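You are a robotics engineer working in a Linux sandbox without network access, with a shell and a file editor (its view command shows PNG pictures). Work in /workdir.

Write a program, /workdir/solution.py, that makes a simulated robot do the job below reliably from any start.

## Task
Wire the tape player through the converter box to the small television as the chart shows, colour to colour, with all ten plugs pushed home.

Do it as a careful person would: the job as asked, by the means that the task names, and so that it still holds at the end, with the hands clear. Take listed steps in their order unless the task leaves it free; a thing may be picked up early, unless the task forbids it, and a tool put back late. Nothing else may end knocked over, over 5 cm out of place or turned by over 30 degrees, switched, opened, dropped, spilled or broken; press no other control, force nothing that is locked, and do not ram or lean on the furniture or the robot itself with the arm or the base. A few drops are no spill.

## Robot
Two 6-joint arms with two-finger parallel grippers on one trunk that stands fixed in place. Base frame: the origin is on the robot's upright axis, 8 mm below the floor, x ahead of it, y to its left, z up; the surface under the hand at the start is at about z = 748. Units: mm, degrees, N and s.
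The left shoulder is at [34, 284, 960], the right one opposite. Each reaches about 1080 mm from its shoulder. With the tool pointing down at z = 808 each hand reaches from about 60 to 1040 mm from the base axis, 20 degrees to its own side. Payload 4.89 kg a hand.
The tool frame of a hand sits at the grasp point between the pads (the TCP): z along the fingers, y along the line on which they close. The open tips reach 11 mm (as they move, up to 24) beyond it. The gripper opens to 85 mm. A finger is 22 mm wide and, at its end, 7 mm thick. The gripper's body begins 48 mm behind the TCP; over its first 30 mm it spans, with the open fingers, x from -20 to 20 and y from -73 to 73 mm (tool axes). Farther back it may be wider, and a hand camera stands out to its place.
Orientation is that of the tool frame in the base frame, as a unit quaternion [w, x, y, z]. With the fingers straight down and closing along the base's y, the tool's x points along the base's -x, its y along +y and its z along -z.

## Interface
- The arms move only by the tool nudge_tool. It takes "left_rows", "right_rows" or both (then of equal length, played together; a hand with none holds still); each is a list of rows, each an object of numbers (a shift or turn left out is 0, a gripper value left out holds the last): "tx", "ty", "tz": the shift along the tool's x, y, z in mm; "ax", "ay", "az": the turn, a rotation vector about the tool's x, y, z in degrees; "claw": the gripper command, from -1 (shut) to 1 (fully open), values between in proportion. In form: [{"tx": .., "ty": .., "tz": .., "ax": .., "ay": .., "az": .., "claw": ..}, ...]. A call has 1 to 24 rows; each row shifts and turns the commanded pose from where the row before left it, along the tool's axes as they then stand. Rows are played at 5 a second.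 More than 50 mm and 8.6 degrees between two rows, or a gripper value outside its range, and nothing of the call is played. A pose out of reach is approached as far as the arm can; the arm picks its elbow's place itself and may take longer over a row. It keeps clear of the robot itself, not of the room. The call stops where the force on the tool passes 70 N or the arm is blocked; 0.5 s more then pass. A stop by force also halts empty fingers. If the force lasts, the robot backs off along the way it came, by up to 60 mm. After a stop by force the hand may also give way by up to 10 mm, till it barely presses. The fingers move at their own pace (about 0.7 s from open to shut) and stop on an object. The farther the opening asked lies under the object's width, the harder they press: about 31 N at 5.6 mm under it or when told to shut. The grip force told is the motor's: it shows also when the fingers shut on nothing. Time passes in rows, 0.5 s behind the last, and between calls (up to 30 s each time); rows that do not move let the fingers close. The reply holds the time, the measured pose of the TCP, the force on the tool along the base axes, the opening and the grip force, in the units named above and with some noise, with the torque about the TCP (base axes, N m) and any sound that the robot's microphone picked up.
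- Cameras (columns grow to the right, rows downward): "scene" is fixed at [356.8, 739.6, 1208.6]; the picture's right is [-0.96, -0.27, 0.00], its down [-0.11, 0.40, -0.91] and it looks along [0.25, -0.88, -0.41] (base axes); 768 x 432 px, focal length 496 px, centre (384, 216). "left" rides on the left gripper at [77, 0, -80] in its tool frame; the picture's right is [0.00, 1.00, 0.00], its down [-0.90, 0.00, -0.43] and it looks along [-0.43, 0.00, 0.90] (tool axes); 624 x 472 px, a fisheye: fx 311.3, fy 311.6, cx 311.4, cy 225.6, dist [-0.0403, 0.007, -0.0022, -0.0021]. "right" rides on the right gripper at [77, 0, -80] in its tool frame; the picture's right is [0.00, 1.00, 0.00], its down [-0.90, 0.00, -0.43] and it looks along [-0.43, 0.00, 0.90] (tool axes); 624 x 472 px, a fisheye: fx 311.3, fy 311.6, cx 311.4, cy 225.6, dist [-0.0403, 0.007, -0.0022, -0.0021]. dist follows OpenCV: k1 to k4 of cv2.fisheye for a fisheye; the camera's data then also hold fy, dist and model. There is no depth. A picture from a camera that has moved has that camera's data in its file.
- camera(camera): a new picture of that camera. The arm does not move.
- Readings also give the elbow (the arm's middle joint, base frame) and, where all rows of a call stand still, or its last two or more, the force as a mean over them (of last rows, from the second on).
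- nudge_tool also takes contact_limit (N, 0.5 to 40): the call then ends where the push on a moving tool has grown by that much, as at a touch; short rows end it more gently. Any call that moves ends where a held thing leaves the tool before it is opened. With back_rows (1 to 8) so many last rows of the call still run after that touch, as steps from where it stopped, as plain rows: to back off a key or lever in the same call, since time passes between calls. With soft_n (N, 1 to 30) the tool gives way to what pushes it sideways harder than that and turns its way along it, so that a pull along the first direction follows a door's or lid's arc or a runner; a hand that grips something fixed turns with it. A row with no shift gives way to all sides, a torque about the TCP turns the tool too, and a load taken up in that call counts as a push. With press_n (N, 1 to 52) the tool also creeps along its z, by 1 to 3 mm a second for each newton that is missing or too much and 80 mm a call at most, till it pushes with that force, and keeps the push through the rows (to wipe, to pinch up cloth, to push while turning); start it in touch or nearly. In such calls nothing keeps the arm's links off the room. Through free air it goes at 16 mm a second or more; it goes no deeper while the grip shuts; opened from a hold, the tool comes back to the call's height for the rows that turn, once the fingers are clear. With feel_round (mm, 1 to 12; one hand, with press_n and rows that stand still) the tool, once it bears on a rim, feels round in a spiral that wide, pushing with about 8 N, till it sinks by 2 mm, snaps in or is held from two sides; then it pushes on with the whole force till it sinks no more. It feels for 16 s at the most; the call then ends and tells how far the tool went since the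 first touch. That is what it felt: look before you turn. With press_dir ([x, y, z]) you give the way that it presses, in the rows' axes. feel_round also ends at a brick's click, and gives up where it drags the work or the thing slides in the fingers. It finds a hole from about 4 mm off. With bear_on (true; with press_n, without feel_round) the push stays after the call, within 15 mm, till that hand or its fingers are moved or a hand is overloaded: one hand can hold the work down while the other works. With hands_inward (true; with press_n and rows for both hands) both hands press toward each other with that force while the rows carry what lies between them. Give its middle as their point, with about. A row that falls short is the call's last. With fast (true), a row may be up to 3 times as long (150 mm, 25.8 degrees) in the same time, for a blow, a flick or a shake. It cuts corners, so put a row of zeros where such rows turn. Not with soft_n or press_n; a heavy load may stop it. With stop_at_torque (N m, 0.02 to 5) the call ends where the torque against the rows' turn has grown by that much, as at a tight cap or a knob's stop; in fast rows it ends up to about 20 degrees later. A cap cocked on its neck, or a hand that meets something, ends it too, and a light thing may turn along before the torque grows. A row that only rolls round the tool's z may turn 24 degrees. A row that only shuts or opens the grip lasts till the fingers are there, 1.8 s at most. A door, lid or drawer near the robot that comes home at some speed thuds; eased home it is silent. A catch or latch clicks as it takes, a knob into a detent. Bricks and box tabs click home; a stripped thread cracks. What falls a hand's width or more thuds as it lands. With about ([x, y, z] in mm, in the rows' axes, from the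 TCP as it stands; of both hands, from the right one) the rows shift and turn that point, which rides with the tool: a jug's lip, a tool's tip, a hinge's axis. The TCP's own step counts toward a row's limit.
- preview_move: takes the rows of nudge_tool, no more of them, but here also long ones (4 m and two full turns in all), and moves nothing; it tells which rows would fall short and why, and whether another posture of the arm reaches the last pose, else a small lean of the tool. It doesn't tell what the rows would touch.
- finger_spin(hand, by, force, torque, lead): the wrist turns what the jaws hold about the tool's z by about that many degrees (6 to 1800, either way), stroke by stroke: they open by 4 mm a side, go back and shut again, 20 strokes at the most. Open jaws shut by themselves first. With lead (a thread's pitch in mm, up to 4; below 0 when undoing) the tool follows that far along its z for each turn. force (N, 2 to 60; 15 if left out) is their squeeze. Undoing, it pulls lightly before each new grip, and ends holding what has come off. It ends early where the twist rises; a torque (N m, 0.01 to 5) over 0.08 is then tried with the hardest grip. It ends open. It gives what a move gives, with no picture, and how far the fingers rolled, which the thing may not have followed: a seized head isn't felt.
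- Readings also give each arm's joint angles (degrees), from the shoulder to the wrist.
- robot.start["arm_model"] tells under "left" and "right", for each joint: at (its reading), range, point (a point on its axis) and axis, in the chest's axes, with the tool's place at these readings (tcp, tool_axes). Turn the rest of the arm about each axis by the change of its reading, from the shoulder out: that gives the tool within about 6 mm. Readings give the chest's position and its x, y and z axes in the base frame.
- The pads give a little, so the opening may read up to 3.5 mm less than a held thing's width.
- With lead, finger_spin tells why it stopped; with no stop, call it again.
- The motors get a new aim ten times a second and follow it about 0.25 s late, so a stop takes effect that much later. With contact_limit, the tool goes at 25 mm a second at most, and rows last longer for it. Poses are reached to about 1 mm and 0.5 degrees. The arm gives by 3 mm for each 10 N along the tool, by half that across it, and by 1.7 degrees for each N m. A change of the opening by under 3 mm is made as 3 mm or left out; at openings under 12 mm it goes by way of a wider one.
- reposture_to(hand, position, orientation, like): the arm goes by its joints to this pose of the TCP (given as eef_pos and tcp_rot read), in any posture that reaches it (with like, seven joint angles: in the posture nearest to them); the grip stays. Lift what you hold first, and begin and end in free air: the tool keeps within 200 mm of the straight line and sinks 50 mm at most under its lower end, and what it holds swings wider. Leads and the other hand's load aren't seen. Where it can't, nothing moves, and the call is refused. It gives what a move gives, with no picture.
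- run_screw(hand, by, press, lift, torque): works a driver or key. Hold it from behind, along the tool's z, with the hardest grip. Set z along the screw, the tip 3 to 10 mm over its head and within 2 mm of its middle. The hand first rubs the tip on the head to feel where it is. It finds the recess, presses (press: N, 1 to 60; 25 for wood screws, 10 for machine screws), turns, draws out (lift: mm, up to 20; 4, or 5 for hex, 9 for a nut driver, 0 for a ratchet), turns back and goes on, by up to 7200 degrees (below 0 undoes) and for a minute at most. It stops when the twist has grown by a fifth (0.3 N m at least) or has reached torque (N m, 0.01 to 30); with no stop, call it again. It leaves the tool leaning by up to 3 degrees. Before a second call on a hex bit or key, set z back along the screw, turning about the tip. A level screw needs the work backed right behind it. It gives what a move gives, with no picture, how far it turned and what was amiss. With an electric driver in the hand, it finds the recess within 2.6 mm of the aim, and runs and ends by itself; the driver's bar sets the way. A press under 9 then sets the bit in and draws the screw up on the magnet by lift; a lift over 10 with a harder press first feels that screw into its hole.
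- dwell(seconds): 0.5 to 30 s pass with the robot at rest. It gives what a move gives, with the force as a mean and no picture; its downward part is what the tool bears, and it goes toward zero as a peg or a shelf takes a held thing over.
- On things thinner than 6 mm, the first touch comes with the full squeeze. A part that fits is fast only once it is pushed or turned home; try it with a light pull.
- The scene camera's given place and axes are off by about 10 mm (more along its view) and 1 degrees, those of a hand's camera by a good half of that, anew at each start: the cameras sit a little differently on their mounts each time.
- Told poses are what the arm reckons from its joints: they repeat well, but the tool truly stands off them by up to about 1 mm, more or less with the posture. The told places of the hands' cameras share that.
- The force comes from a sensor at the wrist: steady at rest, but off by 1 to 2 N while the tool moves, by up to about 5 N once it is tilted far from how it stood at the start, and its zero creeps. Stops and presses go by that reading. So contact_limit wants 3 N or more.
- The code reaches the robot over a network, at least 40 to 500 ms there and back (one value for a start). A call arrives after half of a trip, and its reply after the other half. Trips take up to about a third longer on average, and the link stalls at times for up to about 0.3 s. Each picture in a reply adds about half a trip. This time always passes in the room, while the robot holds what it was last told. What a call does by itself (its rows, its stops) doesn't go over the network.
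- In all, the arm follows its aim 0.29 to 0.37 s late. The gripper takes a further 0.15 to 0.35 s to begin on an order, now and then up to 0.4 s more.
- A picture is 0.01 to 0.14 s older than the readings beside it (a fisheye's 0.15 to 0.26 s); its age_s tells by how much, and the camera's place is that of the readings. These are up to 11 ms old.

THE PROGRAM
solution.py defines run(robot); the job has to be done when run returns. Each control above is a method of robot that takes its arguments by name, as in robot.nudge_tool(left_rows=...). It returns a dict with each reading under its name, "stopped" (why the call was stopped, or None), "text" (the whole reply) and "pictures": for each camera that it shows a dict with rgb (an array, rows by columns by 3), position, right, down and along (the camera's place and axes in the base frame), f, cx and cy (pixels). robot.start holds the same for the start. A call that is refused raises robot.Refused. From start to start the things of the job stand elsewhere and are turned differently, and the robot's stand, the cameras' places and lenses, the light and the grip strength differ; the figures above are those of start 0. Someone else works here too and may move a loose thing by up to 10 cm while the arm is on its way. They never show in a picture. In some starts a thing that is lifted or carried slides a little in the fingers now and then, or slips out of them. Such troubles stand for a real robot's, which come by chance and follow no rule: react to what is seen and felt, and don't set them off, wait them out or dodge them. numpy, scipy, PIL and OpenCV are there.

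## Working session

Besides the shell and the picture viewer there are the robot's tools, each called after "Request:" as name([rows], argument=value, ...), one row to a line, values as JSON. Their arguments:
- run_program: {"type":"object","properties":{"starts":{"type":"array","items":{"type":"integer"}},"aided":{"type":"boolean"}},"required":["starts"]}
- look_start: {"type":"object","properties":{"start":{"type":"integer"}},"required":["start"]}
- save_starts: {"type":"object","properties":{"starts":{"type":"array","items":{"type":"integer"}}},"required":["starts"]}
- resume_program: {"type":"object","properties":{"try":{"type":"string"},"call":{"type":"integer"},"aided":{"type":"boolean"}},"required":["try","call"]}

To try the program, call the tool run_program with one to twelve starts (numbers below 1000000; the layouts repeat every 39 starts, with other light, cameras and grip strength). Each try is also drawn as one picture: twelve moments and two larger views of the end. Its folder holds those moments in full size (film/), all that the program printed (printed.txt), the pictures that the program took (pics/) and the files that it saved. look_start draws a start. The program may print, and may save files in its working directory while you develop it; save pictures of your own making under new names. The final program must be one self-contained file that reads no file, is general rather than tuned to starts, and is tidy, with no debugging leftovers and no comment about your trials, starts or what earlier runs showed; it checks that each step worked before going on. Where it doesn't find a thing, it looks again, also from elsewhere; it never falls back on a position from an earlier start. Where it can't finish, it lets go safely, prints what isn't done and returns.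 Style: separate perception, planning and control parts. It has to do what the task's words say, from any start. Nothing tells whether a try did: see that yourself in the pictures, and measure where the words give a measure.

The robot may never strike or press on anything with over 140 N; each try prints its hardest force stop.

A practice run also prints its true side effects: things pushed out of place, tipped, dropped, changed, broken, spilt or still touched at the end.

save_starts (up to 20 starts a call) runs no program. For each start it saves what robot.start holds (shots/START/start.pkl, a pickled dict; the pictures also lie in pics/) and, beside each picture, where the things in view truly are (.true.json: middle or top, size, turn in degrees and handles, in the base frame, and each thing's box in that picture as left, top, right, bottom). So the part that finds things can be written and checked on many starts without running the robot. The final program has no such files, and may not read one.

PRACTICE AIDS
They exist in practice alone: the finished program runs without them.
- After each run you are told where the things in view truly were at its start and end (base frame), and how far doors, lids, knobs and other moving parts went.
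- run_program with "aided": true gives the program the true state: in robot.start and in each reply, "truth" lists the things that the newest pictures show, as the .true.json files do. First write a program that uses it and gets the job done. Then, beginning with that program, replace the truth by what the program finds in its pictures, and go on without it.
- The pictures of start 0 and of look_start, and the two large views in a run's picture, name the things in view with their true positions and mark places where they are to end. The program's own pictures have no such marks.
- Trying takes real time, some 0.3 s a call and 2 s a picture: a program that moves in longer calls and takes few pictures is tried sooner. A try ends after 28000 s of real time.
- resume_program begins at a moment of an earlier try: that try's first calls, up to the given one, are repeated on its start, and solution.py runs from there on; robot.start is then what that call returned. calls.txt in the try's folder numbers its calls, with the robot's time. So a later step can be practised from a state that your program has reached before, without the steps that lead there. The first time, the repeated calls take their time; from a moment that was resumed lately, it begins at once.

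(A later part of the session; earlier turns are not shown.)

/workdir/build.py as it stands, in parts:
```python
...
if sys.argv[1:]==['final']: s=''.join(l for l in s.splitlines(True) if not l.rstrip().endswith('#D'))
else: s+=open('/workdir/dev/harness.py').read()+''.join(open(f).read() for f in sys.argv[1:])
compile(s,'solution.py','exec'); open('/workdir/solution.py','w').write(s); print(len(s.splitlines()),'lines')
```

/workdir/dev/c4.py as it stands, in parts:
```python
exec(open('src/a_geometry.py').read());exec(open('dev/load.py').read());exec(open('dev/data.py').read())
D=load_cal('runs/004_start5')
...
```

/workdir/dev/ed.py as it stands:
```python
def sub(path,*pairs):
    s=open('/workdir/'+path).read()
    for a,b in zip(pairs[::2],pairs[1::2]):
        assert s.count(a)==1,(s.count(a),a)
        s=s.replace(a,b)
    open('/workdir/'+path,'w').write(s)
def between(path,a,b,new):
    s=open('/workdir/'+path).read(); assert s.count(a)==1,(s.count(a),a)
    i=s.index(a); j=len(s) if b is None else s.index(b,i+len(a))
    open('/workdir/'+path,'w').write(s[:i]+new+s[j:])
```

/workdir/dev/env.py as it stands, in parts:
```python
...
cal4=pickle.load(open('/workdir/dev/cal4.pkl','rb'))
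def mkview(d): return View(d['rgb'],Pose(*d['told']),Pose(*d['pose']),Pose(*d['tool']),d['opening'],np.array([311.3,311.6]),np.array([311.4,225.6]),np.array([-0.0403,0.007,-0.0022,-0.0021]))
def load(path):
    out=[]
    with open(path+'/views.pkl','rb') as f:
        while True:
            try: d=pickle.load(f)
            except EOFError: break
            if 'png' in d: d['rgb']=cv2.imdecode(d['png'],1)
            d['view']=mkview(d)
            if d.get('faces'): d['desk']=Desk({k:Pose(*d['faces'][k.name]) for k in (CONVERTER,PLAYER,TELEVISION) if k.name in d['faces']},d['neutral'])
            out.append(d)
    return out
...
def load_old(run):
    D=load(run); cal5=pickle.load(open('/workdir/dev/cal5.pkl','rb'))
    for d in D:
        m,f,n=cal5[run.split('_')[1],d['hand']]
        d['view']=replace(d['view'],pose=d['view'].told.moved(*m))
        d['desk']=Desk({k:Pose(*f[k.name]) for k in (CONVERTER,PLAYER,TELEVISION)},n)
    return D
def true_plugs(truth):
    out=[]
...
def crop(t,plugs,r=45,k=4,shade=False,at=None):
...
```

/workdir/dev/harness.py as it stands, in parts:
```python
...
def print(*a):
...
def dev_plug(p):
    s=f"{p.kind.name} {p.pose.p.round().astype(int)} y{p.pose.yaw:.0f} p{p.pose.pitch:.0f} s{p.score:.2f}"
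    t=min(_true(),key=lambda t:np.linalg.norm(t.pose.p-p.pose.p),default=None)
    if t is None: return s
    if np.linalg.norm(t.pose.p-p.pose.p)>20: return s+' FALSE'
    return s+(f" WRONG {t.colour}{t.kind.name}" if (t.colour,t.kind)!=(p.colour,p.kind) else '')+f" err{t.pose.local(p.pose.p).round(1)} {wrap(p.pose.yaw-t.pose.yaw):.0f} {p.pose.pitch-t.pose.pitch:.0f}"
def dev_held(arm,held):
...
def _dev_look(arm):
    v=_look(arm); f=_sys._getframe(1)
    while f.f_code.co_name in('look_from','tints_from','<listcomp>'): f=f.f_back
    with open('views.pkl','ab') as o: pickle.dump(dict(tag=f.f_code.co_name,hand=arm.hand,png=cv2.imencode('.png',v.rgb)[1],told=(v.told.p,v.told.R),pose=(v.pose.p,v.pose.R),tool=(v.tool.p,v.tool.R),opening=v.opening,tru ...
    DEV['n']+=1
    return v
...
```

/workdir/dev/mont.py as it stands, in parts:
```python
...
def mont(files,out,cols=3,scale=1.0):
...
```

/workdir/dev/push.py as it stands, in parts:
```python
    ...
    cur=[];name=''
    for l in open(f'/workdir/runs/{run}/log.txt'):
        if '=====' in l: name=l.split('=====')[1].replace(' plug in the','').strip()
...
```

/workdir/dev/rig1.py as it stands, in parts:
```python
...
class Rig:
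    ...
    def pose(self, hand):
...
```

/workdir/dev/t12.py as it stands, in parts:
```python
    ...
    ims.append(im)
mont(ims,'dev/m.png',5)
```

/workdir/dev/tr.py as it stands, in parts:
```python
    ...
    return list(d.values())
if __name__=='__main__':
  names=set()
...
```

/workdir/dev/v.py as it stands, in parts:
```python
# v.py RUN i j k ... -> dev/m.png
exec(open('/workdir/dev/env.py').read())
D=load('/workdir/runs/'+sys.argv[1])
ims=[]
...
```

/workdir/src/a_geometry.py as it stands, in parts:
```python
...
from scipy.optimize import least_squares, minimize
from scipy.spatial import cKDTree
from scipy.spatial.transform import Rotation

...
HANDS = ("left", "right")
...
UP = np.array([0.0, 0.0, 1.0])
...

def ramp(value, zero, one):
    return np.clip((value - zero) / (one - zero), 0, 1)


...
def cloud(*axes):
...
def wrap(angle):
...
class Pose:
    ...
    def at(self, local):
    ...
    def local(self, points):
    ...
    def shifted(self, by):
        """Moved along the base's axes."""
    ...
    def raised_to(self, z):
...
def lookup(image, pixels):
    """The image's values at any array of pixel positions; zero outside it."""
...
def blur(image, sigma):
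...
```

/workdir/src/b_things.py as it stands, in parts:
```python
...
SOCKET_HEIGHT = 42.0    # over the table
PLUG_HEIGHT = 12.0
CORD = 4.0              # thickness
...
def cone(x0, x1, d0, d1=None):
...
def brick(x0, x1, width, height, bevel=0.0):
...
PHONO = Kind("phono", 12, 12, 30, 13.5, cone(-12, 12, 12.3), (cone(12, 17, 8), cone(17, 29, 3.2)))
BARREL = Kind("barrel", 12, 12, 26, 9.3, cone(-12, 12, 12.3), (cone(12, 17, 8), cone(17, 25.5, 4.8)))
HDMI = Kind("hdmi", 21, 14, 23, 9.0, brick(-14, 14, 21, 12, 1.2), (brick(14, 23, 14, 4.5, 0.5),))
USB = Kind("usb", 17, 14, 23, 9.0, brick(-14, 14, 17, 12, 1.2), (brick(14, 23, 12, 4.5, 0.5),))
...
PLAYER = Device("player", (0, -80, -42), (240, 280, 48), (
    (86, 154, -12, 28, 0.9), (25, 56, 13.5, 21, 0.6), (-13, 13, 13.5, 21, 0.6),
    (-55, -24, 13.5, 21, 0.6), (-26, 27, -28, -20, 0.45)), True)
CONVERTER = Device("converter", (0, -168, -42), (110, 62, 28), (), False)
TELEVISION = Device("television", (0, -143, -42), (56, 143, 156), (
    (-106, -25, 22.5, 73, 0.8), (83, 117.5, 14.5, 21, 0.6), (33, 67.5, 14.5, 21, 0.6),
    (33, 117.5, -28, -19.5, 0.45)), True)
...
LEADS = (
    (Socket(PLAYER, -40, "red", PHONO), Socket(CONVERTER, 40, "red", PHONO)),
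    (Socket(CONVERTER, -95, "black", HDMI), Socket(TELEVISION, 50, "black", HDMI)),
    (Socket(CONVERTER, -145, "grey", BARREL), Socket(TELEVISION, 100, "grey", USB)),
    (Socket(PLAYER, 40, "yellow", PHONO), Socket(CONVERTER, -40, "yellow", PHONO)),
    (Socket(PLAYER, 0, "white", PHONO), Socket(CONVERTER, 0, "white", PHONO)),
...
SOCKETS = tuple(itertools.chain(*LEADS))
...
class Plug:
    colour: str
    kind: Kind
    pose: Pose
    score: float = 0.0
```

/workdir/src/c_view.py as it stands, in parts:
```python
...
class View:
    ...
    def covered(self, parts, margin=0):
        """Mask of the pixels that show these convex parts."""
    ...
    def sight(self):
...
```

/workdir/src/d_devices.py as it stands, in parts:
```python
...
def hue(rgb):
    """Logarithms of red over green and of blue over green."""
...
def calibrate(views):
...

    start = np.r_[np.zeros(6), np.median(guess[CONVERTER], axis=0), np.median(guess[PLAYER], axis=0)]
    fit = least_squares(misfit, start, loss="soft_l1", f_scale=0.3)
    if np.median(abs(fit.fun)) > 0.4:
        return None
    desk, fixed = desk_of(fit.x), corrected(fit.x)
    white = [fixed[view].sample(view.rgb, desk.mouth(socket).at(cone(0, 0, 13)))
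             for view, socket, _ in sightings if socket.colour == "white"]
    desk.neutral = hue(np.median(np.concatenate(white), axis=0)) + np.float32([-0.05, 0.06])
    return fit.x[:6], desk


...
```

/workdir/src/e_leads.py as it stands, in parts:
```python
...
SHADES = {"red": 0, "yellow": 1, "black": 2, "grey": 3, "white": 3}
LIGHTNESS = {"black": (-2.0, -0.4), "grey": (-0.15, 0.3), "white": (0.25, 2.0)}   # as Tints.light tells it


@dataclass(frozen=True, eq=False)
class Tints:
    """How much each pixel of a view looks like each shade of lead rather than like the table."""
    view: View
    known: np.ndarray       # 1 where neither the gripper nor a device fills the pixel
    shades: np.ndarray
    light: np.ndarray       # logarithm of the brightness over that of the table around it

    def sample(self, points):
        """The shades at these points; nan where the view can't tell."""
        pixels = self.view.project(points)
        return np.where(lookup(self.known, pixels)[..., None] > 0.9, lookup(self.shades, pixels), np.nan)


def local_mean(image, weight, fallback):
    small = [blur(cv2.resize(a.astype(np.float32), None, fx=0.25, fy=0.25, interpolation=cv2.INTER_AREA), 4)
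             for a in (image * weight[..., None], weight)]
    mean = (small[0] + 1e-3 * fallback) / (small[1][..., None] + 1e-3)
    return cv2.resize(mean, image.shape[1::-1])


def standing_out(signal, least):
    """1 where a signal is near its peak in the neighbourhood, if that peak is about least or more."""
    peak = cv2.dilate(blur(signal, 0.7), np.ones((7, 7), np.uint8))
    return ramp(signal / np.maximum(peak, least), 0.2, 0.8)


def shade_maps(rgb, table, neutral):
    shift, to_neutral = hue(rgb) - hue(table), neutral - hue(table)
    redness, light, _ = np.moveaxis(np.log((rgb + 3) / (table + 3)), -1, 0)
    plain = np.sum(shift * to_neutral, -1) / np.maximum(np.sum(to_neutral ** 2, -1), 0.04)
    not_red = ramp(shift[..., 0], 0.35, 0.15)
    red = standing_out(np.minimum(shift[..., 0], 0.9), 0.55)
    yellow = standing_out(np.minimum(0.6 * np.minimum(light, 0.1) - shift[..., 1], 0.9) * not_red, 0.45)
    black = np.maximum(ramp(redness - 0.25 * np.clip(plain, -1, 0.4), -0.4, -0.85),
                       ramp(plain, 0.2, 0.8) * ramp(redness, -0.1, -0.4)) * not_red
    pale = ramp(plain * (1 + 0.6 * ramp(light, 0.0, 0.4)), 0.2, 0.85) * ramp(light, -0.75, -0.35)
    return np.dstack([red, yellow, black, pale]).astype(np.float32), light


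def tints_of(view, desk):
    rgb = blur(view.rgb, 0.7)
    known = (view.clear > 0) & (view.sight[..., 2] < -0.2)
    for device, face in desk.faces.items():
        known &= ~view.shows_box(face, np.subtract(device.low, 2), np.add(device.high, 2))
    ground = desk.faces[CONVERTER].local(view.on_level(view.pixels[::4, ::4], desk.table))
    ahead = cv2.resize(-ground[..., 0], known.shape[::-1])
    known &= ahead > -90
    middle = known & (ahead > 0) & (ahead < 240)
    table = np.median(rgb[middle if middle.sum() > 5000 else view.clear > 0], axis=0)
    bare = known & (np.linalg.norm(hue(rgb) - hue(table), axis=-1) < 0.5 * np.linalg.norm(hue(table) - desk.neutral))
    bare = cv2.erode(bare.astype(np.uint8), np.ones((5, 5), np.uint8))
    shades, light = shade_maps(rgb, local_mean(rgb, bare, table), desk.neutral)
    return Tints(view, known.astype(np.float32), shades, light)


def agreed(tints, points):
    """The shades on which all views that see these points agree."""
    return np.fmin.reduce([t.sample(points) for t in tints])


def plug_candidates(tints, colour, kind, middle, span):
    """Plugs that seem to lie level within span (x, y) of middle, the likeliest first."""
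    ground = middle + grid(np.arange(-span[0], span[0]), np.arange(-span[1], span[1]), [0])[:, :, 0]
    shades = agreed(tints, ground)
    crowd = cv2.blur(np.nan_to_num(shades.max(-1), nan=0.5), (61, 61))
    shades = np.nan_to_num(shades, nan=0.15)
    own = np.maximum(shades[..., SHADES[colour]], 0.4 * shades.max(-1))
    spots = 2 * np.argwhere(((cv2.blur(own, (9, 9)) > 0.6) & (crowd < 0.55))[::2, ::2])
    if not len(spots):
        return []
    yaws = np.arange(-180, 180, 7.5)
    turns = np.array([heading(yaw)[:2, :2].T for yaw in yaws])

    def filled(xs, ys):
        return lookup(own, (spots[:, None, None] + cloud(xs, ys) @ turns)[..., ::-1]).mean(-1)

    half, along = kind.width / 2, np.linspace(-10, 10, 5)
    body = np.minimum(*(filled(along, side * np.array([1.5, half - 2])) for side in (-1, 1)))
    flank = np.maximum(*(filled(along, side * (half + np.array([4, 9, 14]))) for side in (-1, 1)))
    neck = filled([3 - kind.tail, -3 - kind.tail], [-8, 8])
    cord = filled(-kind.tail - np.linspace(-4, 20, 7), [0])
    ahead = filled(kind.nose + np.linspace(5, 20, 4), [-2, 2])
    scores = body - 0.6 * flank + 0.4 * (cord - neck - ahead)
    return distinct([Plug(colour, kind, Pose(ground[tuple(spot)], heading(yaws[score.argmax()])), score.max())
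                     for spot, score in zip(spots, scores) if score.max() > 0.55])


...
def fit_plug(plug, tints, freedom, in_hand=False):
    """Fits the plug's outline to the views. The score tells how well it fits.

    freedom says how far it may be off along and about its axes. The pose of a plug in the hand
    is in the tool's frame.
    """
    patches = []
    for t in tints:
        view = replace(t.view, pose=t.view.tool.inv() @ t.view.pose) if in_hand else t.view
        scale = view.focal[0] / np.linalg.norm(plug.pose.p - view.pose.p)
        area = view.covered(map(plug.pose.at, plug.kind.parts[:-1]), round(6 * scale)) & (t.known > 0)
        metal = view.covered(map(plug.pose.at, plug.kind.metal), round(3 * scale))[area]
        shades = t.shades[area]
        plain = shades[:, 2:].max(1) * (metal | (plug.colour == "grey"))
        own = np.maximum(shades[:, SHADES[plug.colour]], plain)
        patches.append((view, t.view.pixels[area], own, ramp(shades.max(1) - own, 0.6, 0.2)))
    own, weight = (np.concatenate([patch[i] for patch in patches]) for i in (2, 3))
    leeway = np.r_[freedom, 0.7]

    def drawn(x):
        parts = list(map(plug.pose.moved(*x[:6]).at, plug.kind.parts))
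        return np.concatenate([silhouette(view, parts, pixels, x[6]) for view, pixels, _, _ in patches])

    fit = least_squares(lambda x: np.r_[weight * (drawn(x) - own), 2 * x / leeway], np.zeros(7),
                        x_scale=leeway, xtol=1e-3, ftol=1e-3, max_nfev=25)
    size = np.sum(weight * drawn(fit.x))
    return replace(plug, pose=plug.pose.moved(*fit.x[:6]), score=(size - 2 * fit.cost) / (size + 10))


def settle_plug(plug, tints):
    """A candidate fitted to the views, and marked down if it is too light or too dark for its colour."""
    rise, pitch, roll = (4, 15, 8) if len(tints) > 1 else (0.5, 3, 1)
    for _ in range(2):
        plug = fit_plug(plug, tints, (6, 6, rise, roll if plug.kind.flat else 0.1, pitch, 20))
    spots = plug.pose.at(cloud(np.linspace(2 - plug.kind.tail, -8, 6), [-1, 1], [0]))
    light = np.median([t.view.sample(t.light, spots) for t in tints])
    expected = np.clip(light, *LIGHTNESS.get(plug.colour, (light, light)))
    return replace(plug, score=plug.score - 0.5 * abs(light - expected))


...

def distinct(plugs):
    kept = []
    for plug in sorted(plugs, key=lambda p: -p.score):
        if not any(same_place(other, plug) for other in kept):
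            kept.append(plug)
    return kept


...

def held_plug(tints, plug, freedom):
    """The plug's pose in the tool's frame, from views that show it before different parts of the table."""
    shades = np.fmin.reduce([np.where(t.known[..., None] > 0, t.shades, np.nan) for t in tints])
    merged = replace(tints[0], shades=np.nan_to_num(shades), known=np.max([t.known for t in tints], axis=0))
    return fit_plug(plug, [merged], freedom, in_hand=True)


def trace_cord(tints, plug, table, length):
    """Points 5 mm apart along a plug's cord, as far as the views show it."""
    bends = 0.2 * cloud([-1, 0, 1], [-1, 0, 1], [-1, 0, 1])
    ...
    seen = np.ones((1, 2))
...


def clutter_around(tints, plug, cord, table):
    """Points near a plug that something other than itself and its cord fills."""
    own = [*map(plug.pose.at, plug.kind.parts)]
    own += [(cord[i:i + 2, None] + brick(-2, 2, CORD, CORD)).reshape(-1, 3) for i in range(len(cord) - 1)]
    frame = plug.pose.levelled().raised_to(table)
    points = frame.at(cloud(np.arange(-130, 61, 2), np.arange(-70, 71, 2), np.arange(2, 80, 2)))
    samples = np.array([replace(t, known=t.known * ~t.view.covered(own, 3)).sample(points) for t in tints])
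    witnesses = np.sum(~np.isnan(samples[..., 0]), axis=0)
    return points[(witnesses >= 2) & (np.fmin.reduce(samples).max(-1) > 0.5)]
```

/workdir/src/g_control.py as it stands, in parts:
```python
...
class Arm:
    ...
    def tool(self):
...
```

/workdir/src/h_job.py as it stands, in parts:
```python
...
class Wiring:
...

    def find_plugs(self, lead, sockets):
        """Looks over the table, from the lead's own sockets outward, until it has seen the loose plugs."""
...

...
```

```bash
cd /workdir && cp -r src dev/src_007 && cat > /tmp/e1.py <<'E'
exec(open('/workdir/dev/ed.py').read())
sub('src/a_geometry.py','from scipy.spatial import cKDTree\n','',
'''def ramp(value''','''def distance(a, b):
    """Between two poses."""
    return np.linalg.norm(a.p - b.p)


def ramp(value''')
between('src/b_things.py','@dataclass\nclass Desk',None,'''@dataclass(frozen=True, eq=False)
class Plug:
    colour: str
    kind: Kind
    pose: Pose
    score: float = 0.0


@dataclass
class Desk:
    """The work place as one hand's camera has measured it."""
    faces: dict = field(default_factory=dict)
    neutral: np.ndarray = None                  # the hue that this camera gives to colourless things
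    filled: set = field(default_factory=set)    # the sockets that have a plug in them

    @property
    def table(self):
        return self.faces[CONVERTER].p[2] - SOCKET_HEIGHT

    def mouth(self, socket):
        return self.faces[socket.device].moved(y=socket.y)

    def plug_in(self, socket):
        """The socket's plug as it sits when it is home."""
        return Plug(socket.colour, socket.kind, self.mouth(socket).moved(x=socket.kind.home - socket.kind.nose))

    def room(self, points):
        """How far each point is from the nearest device or plug in a socket."""
        gaps = []
        for device, face in self.faces.items():
            q = face.local(points)
            plugs = [((s.kind.home - s.kind.nose - s.kind.tail, s.y - s.kind.width / 2, -PLUG_HEIGHT / 2),
                      (0, s.y + s.kind.width / 2, PLUG_HEIGHT / 2)) for s in self.filled if s.device is device]
            gaps += [np.linalg.norm(q - np.clip(q, *box), axis=-1) for box in [(device.low, device.high), *plugs]]
        return np.min(gaps, axis=0)


''')
sub('src/e_leads.py',
'''def tints_of(view, desk):
    rgb = blur(view.rgb, 0.7)
    known = (view.clear > 0) & (view.sight[..., 2] < -0.2)
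''','''def tints_of(view, desk):
    rgb = blur(view.rgb, 0.7)
    known = (view.clear > 0) & (view.sight[..., 2] < -0.2)
''',
'''        return np.where(lookup(self.known, pixels)[..., None] > 0.9, lookup(self.shades, pixels), np.nan)
''','''        return np.where(lookup(self.known, pixels)[..., None] > 0.9, lookup(self.shades, pixels), np.nan)

    def without(self, parts):
        """The same, but blind where the view shows these convex parts."""
        return replace(self, known=self.known * ~self.view.covered(parts, 3))
''',
'''def agreed(tints, points):
    """The shades on which all views that see these points agree."""
    return np.fmin.reduce([t.sample(points) for t in tints])


''','',
'''    shades = agreed(tints, ground)
    crowd = cv2.blur(np.nan_to_num(shades.max(-1), nan=0.5), (61, 61))
    shades = np.nan_to_num(shades, nan=0.15)
    own = np.maximum(shades[..., SHADES[colour]], 0.4 * shades.max(-1))
''','''    shades = np.array([t.sample(ground) for t in tints])
    taken = np.fmin.reduce(shades.max(-1))
    crowd = cv2.blur(np.nan_to_num(taken, nan=0.45), (61, 61))
    own = np.nan_to_num(np.clip(np.fmax.reduce(shades[..., SHADES[colour]]), 0.4 * taken, taken), nan=0.15)
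''',
'''        area = view.covered(map(plug.pose.at, plug.kind.parts[:-1]), round(6 * scale)) & (t.known > 0)
''','''        area = view.covered(plug.parts[:-1], round(6 * scale)) & (t.known > 0)
''',
'''        parts = list(map(plug.pose.moved(*x[:6]).at, plug.kind.parts))
''','''        parts = plug.moved(*x[:6]).parts
''',
'''    return replace(plug, pose=plug.pose.moved(*fit.x[:6]), score=(size - 2 * fit.cost) / (size + 10))
''','''    return replace(plug.moved(*fit.x[:6]), score=(size - 2 * fit.cost) / (size + 10))
''')
sub('src/b_things.py','''    score: float = 0.0
''','''    score: float = 0.0

    @property
    def parts(self):
        return [self.pose.at(part) for part in self.kind.parts]

    def moved(self, *step, **named):
        return replace(self, pose=self.pose.moved(*step, **named))
''')
between('src/e_leads.py','def settle_plug','def distinct','''def settle_plug(plug, tints, table):
    """A candidate fitted to the views; marked down if it has no cord or the wrong lightness."""
    rise, pitch, roll = (4, 15, 8) if len(tints) > 1 else (0.5, 3, 1)
    for _ in range(2):
        plug = fit_plug(plug, tints, (6, 6, rise, roll if plug.kind.flat else 0.1, pitch, 20))
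    if plug.score < 0.6:
        return plug
    spots = plug.pose.at(cloud(np.linspace(2 - plug.kind.tail, -8, 6), [-1, 1], [0]))
    light = np.median([t.view.sample(t.light, spots) for t in tints])
    expected = np.clip(light, *LIGHTNESS.get(plug.colour, (light, light)))
    cordless = ramp(thin_length(tints, plug.colour, trace_cord(tints, plug, table, 75)), 35, 10)
    return replace(plug, score=plug.score - 0.5 * abs(light - expected) - 0.15 * cordless)


def thin_length(tints, colour, line):
    """Over what length a traced line has nothing of its colour beside it."""
    beside = 1.5 * np.cross(np.diff(line, axis=0), UP)
    flanks = [t.sample([line[1:] + beside, line[1:] - beside])[..., SHADES[colour]].max(0) for t in tints]
    return 5 * np.sum(np.fmin.reduce(flanks) < 0.4)


def loose_plugs(tints, desk, colour, kinds, middle, span, hints=()):
    """The plugs of a colour that lie within span (x, y) of middle, the surest first."""
    tints = [t.without(part for socket in desk.filled for part in desk.plug_in(socket).parts) for t in tints]
    candidates = [plug for kind in kinds for plug in plug_candidates(tints, colour, kind, middle, span)[:5]]
    fitted = [settle_plug(plug, tints, desk.table) for plug in (*candidates, *hints)]
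    fitted += [settle_plug(plug.moved(az=180), tints, desk.table) for plug in fitted if 0.55 < plug.score < 0.88]
    return distinct([plug for plug in fitted if plug.score > 0.62])


''')
between('src/e_leads.py','def clutter_around',None,'''def clutter_around(tints, plug, cord, table):
    """Points near a plug that something other than itself and its cord fills."""
    own = plug.parts + [(cord[i:i + 2, None] + brick(-2, 2, CORD, CORD)).reshape(-1, 3) for i in range(len(cord) - 1)]
    span = np.arange(-170, 171, 2)
    points = plug.pose.raised_to(table).p + cloud(span, span, np.arange(2, 70, 2))
    witnesses = np.zeros(len(points))
    for t in tints:
        taken = t.without(own).sample(points).max(-1)
        points, witnesses = points[~(taken < 0.5)], (witnesses + (taken >= 0.5))[~(taken < 0.5)]
    return points[witnesses >= 2]


''')
E
python /tmp/e1.py; cat > dev/t13.py <<'E'
# replay close looks of runs
exec(open('/workdir/dev/env.py').read())
import re
def err(p,T):
    t=min(T,key=lambda t:distance(t.pose,p.pose))
    s=f"{p.kind.name} s{p.score:.2f}"
    if distance(t.pose,p.pose)>20: return s+' FALSE'
    return s+(f" WRONG {t.colour}" if (t.colour,t.kind)!=(p.colour,p.kind) else '')+f" {t.pose.local(p.pose.p).round(1)} {wrap(p.pose.yaw-t.pose.yaw):.0f} {p.pose.pitch-t.pose.pitch:.0f}"
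def filled_of(d):
    T=true_plugs(d['truth']); desk=d['desk']
    return {s for s in SOCKETS if any(distance(t.pose,desk.plug_in(s).pose)<10 for t in T)}
if __name__=='__main__':
  for run in sys.argv[1:]:
    D=load('/workdir/runs/'+run); name=None
    for l in open(f'/workdir/runs/{run}/log.txt'):
        if '=====' in l: so=[s for s in SOCKETS if str(s) in l][0]
        if '] close' in l:
            n=int(re.search(r'v(\d+)\]',l)[1]); ds=D[n-4:n]; desk=ds[0]['desk']; desk.filled=filled_of(ds[-1])
            T=true_plugs(ds[-1]['truth']); c=ds[-1]['view'].tool.p+(15,0,-105)
            g=min([t for t in T if t.colour==so.colour],key=lambda t:np.linalg.norm(t.pose.p-c))
            t0=time.time(); tints=[tints_of(d['view'],desk) for d in ds]
            f=loose_plugs(tints,desk,so.colour,[so.kind],g.pose.raised_to(desk.table+6).p,(70,70))
            old=re.findall(r's(0\.\d+)',l)
            if not f or f[0].score<0.92 or len(f)>1: print(run,n,so.colour,old,re.sub(' +',' ',str([err(p,T) for p in f])),round(time.time()-t0,1))
E
python dev/t13.py 007_start0 007_start3 > /tmp/a & python dev/t13.py 007_start16 007_start26; wait; cat /tmp/a
```

```text
007_start16 86 grey ['0.89'] ['barrel s0.88 [-0.3 1.5 -0.3] 1 -1'] 1.4
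007_start16 113 yellow ['0.95', '0.94'] ['phono s0.95 [-0.9 0.7 0.5] 0 0', 'phono s0.94 [-0.7 1.4 0.3] -0 1'] 2.6
007_start16 121 yellow ['0.95', '0.95'] ['phono s0.95 [-2. 1. 0.1] -0 1', 'phono s0.95 [-0.8 1.1 0.1] -0 1'] 3.5
007_start26 73 grey ['0.90'] ['barrel s0.90 [-1.6 0.6 0. ] -0 1'] 1.7
007_start26 101 grey ['0.78'] ['usb s0.90 [-1.1 0.6 0.4] 0 0'] 3.3
007_start26 112 grey ['0.78'] ['usb s0.91 [-1.2 0.6 0.7] 1 -0'] 2.0
007_start3 44 red ['0.83'] ['phono s0.83 [-0.3 -0. -0.2] 1 1'] 3.3
007_start3 81 grey ['0.87'] ['barrel s0.87 [-1.7 -0.7 -0.5] 0 1'] 3.6
```

```bash
cd /workdir && cat > dev/t14.py <<'E'
# all overview views x all colours: misses and false positives
exec(open('/workdir/dev/t13.py').read().split("if __name__")[0])
for run in sys.argv[1:]:
    D=load('/workdir/runs/'+run); tot=0;t0=time.time()
    for n,d in enumerate(D):
        if d['tag']!='find_plugs' or D[n-1]['tag']=='find_plugs': continue
        desk=d['desk']; desk.filled=filled_of(d); T=true_plugs(d['truth']); t=tints_of(d['view'],desk)
        below=t.view.pose.shifted([40,0,0]).raised_to(desk.table+6).p; out=[]
        for lead in LEADS:
            open_=[s for s in lead if s not in desk.filled]
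            if not open_: continue
            f=loose_plugs([t],desk,lead[0].colour,{s.kind for s in open_},below,(220,300))
            for p in f:
                e=err(p,T)
                if ('FALSE' in e or 'WRONG' in e) and p.score>0.75: out.append(p.colour+' '+e.split('[')[0]+str(desk.faces[CONVERTER].local(p.pose.p)[:2].round()))
            for q in T:
                if q.colour==lead[0].colour and q.pose.p[2]<desk.table+25 and abs(q.pose.p[1]-below[1])<170:
                    tot+=1; m=[p for p in f if distance(p.pose,q.pose)<15]
                    if not m or m[0].score<0.8 or abs(wrap(m[0].pose.yaw-q.pose.yaw))>30: out.append('MISS '+q.colour+str((q.pose.p-below)[:2].round())+(err(m[0],T) if m else ''))
        if out: print(run,n,re.sub(' +',' ',' | '.join(out)))
    print(run,tot,time.time()-t0)
E
python dev/t14.py 007_start0 007_start3 > /tmp/a & python dev/t14.py 007_start16 007_start26; wait; cat /tmp/a
```

```text
007_start16 17 grey barrel s0.91 WRONG white [-143. 265.] | grey barrel s0.89 WRONG white [-86. 359.]
007_start16 29 grey barrel s0.92 WRONG white [-143. 265.] | grey barrel s0.91 WRONG white [-85. 359.]
007_start16 41 black hdmi s0.79 FALSE[-321. -361.] | white phono s0.83 WRONG grey [ -80. -326.]
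007_start16 53 MISS grey[ 107. -114.]
007_start16 65 white phono s0.76 WRONG grey [ -80. -326.]
007_start16 77 black hdmi s0.80 FALSE[-321. -359.] | MISS grey[ 107. -115.]barrel s0.73 [-0.2 1.5 0.3] 1 -1 | white phono s0.75 WRONG grey [ -79. -326.]
007_start16 26 34.06548595428467
007_start26 17 grey barrel s0.87 WRONG white [-110. 360.] | grey barrel s0.79 WRONG white [-60. 262.]
007_start26 29 grey barrel s0.85 WRONG white [-110. 360.] | grey barrel s0.83 WRONG white [-60. 261.]
007_start26 41 white phono s0.86 WRONG grey [ -97. -328.] | white phono s0.80 WRONG grey [-157. -421.]
007_start26 53 MISS grey[ 67. -133.]barrel s0.68 [-6.8 1.3 -0.1] -2 0 | white phono s0.83 WRONG grey [ -98. -328.] | white phono s0.80 WRONG grey [-157. -421.]
007_start26 65 MISS grey[ 68. -132.]barrel s0.75 [-2.9 0.7 -0.1] -1 -0 | white phono s0.87 WRONG grey [ -96. -326.] | white phono s0.79 WRONG grey [-156. -421.]
007_start26 78 white phono s0.76 WRONG grey [-155. -416.]
007_start26 90 white phono s0.77 WRONG grey [ -49. -271.]
007_start26 101 white phono s0.78 WRONG grey [ -49. -271.]
007_start26 112 grey usb s0.81 WRONG white [-111. 358.]
007_start26 124 grey usb s0.80 WRONG white [-111. 359.]
007_start26 132 grey usb s0.79 WRONG white [-111. 359.]
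007_start26 141 grey usb s0.83 WRONG white [-111. 359.]
007_start26 153 grey usb s0.76 WRONG white [-110. 359.]
007_start26 27 41.17141819000244
007_start0 17 grey barrel s0.87 WRONG white [-108. 340.] | grey barrel s0.80 WRONG white [-96. 230.]
007_start0 29 grey barrel s0.84 WRONG white [-95. 230.] | grey barrel s0.83 WRONG white [-108. 340.]
007_start0 41 white phono s0.91 WRONG grey [-102. -313.] | white phono s0.77 WRONG grey [ -88. -424.]
007_start0 53 white phono s0.93 WRONG grey [-102. -313.] | white phono s0.78 WRONG grey [ -88. -423.]
007_start0 65 grey usb s0.79 FALSE[ 41. -179.] | white phono s0.92 WRONG grey [-102. -313.] | white phono s0.77 WRONG grey [ -88. -423.]
007_start0 77 white phono s0.95 WRONG grey [ -56. -147.] | white phono s0.76 WRONG grey [ -87. -416.]
007_start0 89 grey usb s0.78 FALSE[ 40. -180.] | white phono s0.80 WRONG grey [ -87. -416.]
007_start0 31 31.903729677200317
007_start3 17 grey barrel s0.80 WRONG white [-193. 225.] | white phono s0.88 WRONG grey [-184. -183.]
007_start3 33 red phono s0.83 WRONG yellow [-24. 138.] | grey barrel s0.79 WRONG white [-194. 226.] | grey barrel s0.76 WRONG white [-168. 120.] | yellow phono s0.76 FALSE[-91. 118.] | white phono s0.88 WRONG grey [-183. -183.]
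007_start3 49 grey usb s0.77 WRONG black [-151. -112.] | white phono s0.94 WRONG grey [-184. -183.] | white phono s0.79 WRONG grey [-165. -291.]
007_start3 61 white phono s0.83 FALSE[-321. -308.] | white phono s0.80 WRONG grey [-184. -183.] | white phono s0.78 WRONG grey [-164. -291.]
007_start3 74 white phono s0.86 WRONG grey [-181. -181.] | white phono s0.81 FALSE[-321. -308.] | white phono s0.78 WRONG grey [-164. -291.]
007_start3 92 white phono s0.92 WRONG grey [ -43. -158.] | white phono s0.81 WRONG grey [-161. -290.]
007_start3 104 white phono s0.81 WRONG grey [-161. -290.]
007_start3 116 white phono s0.79 WRONG grey [ -44. -250.]
007_start3 162 MISS yellow[94. 50.]phono s0.90 [10.5 2. 0.6] -179 13 | MISS yellow[171. 14.]phono s0.92 [ 8.6 -0.4 -0. ] -179 -0
007_start3 40 57.57127404212952
```

```bash
cd /workdir && cat > dev/t15.py <<'E'
exec(open('/workdir/dev/env.py').read())
for run in sorted(glob.glob('runs/004*'))+sorted(glob.glob('runs/007*')):
    D=(load_old if '004' in run else load)(run); out=run[5:]
    for hand in HANDS:
        R={k:[] for k in ('sock','white','grey')}
        for d in D[:70]:
            if d['hand']!=hand or 'desk' not in d or len(d['desk'].faces)<3 or d['desk'].neutral is None: continue
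            v=d['view'];desk=d['desk'];t=None
            for s in SOCKETS:
                if s.colour=='white':
                    P=desk.mouth(s).at(cone(0,0,13))
                    if v.sample(v.clear,P).min()>0.9 and np.linalg.norm(P[0]-v.pose.p)<330: R['sock'].append((np.median(v.sample(v.rgb,P)[:,1]),0))
            for p in true_plugs(d['truth']):
                if p.colour in R and distance(p.pose,v.pose)<420 and v.tool.R[2,2]<-0.95:
                    P=p.pose.at(cloud(np.linspace(2-p.kind.tail,-8,6),[-1,1],[0]))
                    if v.sample(v.clear,P).min()>0.9:
                        t=t or tints_of(v,desk); R[p.colour].append((np.median(v.sample(v.rgb,P)[:,1]),np.median(v.sample(t.light,P))))
        out+=' |'+hand[0]
        for k,a in R.items():
            if a:
                a=np.array(a); out+=f' {k[0]} %d-%d'%tuple(np.percentile(a[:,0],[10,90]))+(' (%.2f %.2f)'%tuple(np.percentile(a[:,1],[10,90])) if k!='sock' else '')
    print(out)
E
python dev/t15.py
```

```text
004_start0 |l s 136-188 w 212-245 (0.43 0.61) |r s 144-173 w 189-189 (0.47 0.47) g 94-130 (0.13 0.30)
004_start16 |l s 135-170 w 159-229 (0.18 0.40) |r s 157-195 g 101-132 (0.05 0.10)
004_start19 |l s 115-158 w 162-206 (0.39 0.54) g 98-106 (-0.06 0.01) |r s 131-170 w 178-196 (0.37 0.44) g 117-139 (0.08 0.18)
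004_start25 |l s 167-211 w 232-255 (0.37 0.48) g 121-145 (0.10 0.17) |r s 157-180 w 194-194 (0.39 0.39) g 101-134 (0.10 0.33)
004_start26 |l s 116-155 w 129-191 (0.34 0.54) |r s 140-167 w 142-142 (0.30 0.30) g 83-114 (0.11 0.18)
004_start3 |l s 142-170 w 205-240 (0.53 0.65) g 125-143 (0.19 0.21) |r s 140-156 w 200-200 (0.54 0.54) g 113-129 (0.07 0.33)
004_start31 |l s 147-185 w 194-254 (0.51 0.65) g 119-119 (0.22 0.22) |r s 143-160 w 167-167 (0.45 0.45) g 98-127 (0.25 0.35)
004_start32 |l s 119-151 w 112-166 (0.50 0.71) g 98-98 (0.31 0.31) |r s 128-163 w 142-142 (0.53 0.53) g 69-124 (0.11 0.36)
004_start36 |l s 152-181 w 164-239 (0.21 0.46) g 126-126 (0.03 0.03) |r s 168-204 w 207-207 (0.28 0.28) g 115-138 (0.06 0.10)
004_start37 |l s 118-149 w 152-199 (0.41 0.61) g 104-104 (0.27 0.27) |r s 136-169 g 98-131 (0.21 0.32)
004_start5 |l s 141-171 w 196-229 (0.39 0.54) g 106-106 (-0.05 -0.05) |r s 156-189 w 197-220 (0.40 0.45) g 99-129 (0.01 0.20)
004_start6 |l s 112-166 w 171-211 (0.25 0.37) g 122-122 (0.00 0.00) |r s 144-179 g 78-140 (-0.06 0.22)
007_start0 |l s 150-176 w 194-227 (0.41 0.64) |r s 137-173 w 180-201 (0.36 0.53) g 84-139 (0.18 0.33)
007_start16 |l s 141-179 w 155-230 (0.12 0.33) g 91-122 (-0.15 0.07) |r s 164-185 g 87-136 (0.02 0.11)
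007_start26 |l s 118-152 w 122-162 (0.26 0.58) |r s 144-167 w 134-146 (0.21 0.34) g 30-114 (-0.78 0.21)
007_start3 |l s 133-163 w 189-227 (0.53 0.65) g 125-141 (0.18 0.27) |r s 127-156 w 179-210 (0.53 0.65) g 108-135 (0.16 0.36)
```

```bash
cd /workdir && cat > /tmp/e2.py <<'E'
exec(open('/workdir/dev/ed.py').read())
sub('src/b_things.py','''    neutral: np.ndarray = None                  # the hue that this camera gives to colourless things
''','''    white: np.ndarray = None                    # the colour that this camera gives to the white sockets
''')
sub('src/d_devices.py','''    desk.neutral = hue(np.median(np.concatenate(white), axis=0)) + np.float32([-0.05, 0.06])
''','''    desk.white = np.median(np.concatenate(white), axis=0)
''')
sub('src/e_leads.py','''LIGHTNESS = {"black": (-2.0, -0.4), "grey": (-0.15, 0.3), "white": (0.25, 2.0)}''','''LIGHTNESS = {"black": (-3.0, -0.55), "grey": (-0.35, 0.08), "white": (0.06, 3.0)}''',
'''    light: np.ndarray       # logarithm of the brightness over that of the table around it
''','''    light: np.ndarray       # logarithm of the brightness, against the table around it and the white sockets
''',
'''    return np.dstack([red, yellow, black, pale]).astype(np.float32), light
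''','''    return np.dstack([red, yellow, black, pale]).astype(np.float32)
''',
'''    bare = known & (np.linalg.norm(hue(rgb) - hue(table), axis=-1) < 0.5 * np.linalg.norm(hue(table) - desk.neutral))
    bare = cv2.erode(bare.astype(np.uint8), np.ones((5, 5), np.uint8))
    shades, light = shade_maps(rgb, local_mean(rgb, bare, table), desk.neutral)
    return Tints(view, known.astype(np.float32), shades, light)
''','''    neutral = hue(desk.white) + np.float32([-0.05, 0.06])
    bare = known & (np.linalg.norm(hue(rgb) - hue(table), axis=-1) < 0.5 * np.linalg.norm(hue(table) - neutral))
    table = local_mean(rgb, cv2.erode(bare.astype(np.uint8), np.ones((5, 5), np.uint8)), table)
    light = np.log((rgb[..., 1] + 3) / np.sqrt((table[..., 1] + 3) * desk.white[1]))
    return Tints(view, known.astype(np.float32), shade_maps(rgb, table, neutral), light.astype(np.float32))
''')
sub('dev/harness.py','neutral=arm.desk.neutral','white=arm.desk.white,filled=[SOCKETS.index(s) for s in arm.desk.filled]')
sub('dev/env.py',"if k.name in d['faces']},d['neutral'])","if k.name in d['faces']},d['white'] if 'white' in d else n2w(d['neutral']),{SOCKETS[i] for i in d.get('filled',[])})",
"(CONVERTER,PLAYER,TELEVISION)},n)","(CONVERTER,PLAYER,TELEVISION)},n2w(n))",
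"def mkview","def n2w(n): return None if n is None else 155*np.exp([n[0]+0.05,0,n[1]-0.06])-3\ndef mkview")
between('src/e_leads.py','def held_plug','def trace_cord','''def held_plug(tints, plug):
    """The plug's pose in the tool's frame, from views that show it before different parts of the table."""
    shades = np.fmin.reduce([np.where(t.known[..., None] > 0, t.shades, np.nan) for t in tints])
    merged = [replace(tints[0], shades=np.nan_to_num(shades), known=np.max([t.known for t in tints], axis=0))]
    steady = fit_plug(plug, merged, (1.5, 0.7, 1.0, 0.1, 3, 1), in_hand=True)
    slid = max((fit_plug(plug.moved(x=x), merged, (5, 0.7, 1.0, 0.1, 12, 1), in_hand=True) for x in (-7, 0, 7)),
               key=lambda fitted: fitted.score)
    return slid if slid.score > steady.score + 0.02 else steady


def seated_plug(tints, plug):
    """A plug that should be home in its socket, as the views show it."""
    fits = [fit_plug(plug.moved(x=x), tints, (8, 3, 2, 0.1, 2, 2)) for x in (0, -6)]
    return max(fits, key=lambda fitted: fitted.score)


''')
E
python /tmp/e2.py; cat > dev/t16.py <<'E'
# replay in-hand fits
exec(open('/workdir/dev/env.py').read())
KINDS={k.name:k for k in (PHONO,BARREL,HDMI,USB)}
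def unp(t): return Plug(t[1],KINDS[t[2]],Pose(t[3],t[4]),t[5])
def records(run):
    with open(f'/workdir/runs/{run}/data.pkl','rb') as f:
        while True:
            try: yield pickle.load(f)
            except EOFError: return
if __name__=='__main__':
  R={};ims=[]
  for run in sys.argv[1:]:
    D=load('/workdir/runs/'+run)
    for r in records(run):
        if r['tag']!='held': continue
        ds=D[r['n']-2:r['n']]; h=unp(r['held']); tints=[tints_of(d['view'],d['desk']) for d in ds]
        s=held_plug(tints,h); tool=ds[-1]['view'].tool
        t=min(true_plugs(ds[-1]['truth']),key=lambda t:distance(t.pose,tool@h.pose)); N=[h.kind.nose,0,0]
        e=lambda p:np.r_[t.pose.local((tool@p.pose).at(N))-N,(tool@p.pose).pitch-t.pose.pitch]
        if abs(e(s)[:3]).max()>1.8 or s.score<0.9: print(run,r['n'],h.kind.name,round(s.score,2),e(h).round(1),e(s).round(1))
        if abs(e(s)[0])<10: R.setdefault(h.kind.name,[]).append(np.r_[e(h),e(s)])
        if len(ims)<24: ims.append(crop(tints[-1],[replace(s,pose=tool@s.pose)],60,3,len(ims)%2==1))
  for k,a in R.items(): print(k,len(a),'mean',np.mean(a,0).round(1),'sd',np.std(a,0).round(1))
  mont([i[:,90:270] for i in ims[:20]],'dev/m.png',10)
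E
python dev/t16.py 007_start0 007_start3 007_start16 007_start26
```

```text
007_start0 28 phono 0.96 [-1.8 -0.4 -0.1  1. ] [-2.1 -0.5 -0.5  1.2]
007_start0 52 hdmi 0.99 [-0.2 -0.3  0.3  2. ] [ 2.3 -0.5 -1.2  0.5]
007_start0 88 barrel 0.97 [-1.5  1.7  0.2 -1. ] [-1.8  1.8  0.6  0.1]
007_start0 123 phono 0.93 [-2.3 -1.1 -0.1 -0.2] [-2.7 -0.9 -0.6 -0.1]
007_start0 146 phono 0.97 [-2.4 -1.3 -1.3 -0.8] [-0.5 -1.3 -3.4 -4. ]
007_start0 157 phono 0.97 [-2.  -0.9 -0.3 -0.1] [-2.3 -0.8  0.6  1.5]
007_start0 168 phono 0.96 [-1.8 -0.6 -0.1  0.2] [-1.9 -0.9  1.3  2.5]
007_start0 179 phono 0.8 [-63.1  -3.5   0.3 -19.2] [-64.8  -3.    3.8 -11.8]
007_start3 72 hdmi 0.99 [-2.8 -1.  -2.7 -2.2] [ 3.3 -0.8 -1.9  0.1]
007_start3 173 phono 0.95 [-0.5 -2.4  1.7  0.5] [-1.  -2.2  3.2  2.7]
007_start16 40 phono 0.96 [0.1 1.1 0.2 0.6] [-0.2  1.9  0.3  1.6]
007_start16 52 hdmi 0.98 [ 0.2  0.2 -0.6  0.8] [ 2.5  0.4 -1.4 -0.1]
007_start16 105 usb 0.99 [-0.4 -0.5  0.2  0.5] [ 2.1 -0.4  0.   1.2]
007_start16 125 phono 0.88 [-1.9  0.2  0.1  0.4] [-2.   0.8  0.4  1.3]
007_start26 28 phono 0.97 [ 0.1  0.6 -1.1  1. ] [ 1.5  0.9 -3.9 -3.4]
007_start26 152 phono 0.97 [-0.9 -1.1 -0.4  0. ] [ 0.3 -1.4 -3.  -4.3]
phono 24 mean [-0.9 -0.2 -0.   0.1 -0.8 -0.1 -0.   0.6] sd [0.9 1.2 0.7 0.9 1.  1.1 1.6 1.9]
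hdmi 9 mean [-0.5 -0.2 -0.6  0.1  1.4 -0.1 -1.1 -0.1] sd [0.9 0.4 1.  1.3 1.2 0.5 0.6 0.5]
barrel 6 mean [-1.9  0.  -0.7 -1.4 -0.6  0.2  0.4  0.7] sd [2.5 1.1 0.9 1.  0.8 1.1 0.6 0.8]
usb 5 mean [-0.4 -0.2  0.1  0.1  0.6 -0.2  0.1  1.3] sd [0.5 0.6 0.6 0.5 1.1 0.5 0.7 1.1]
```

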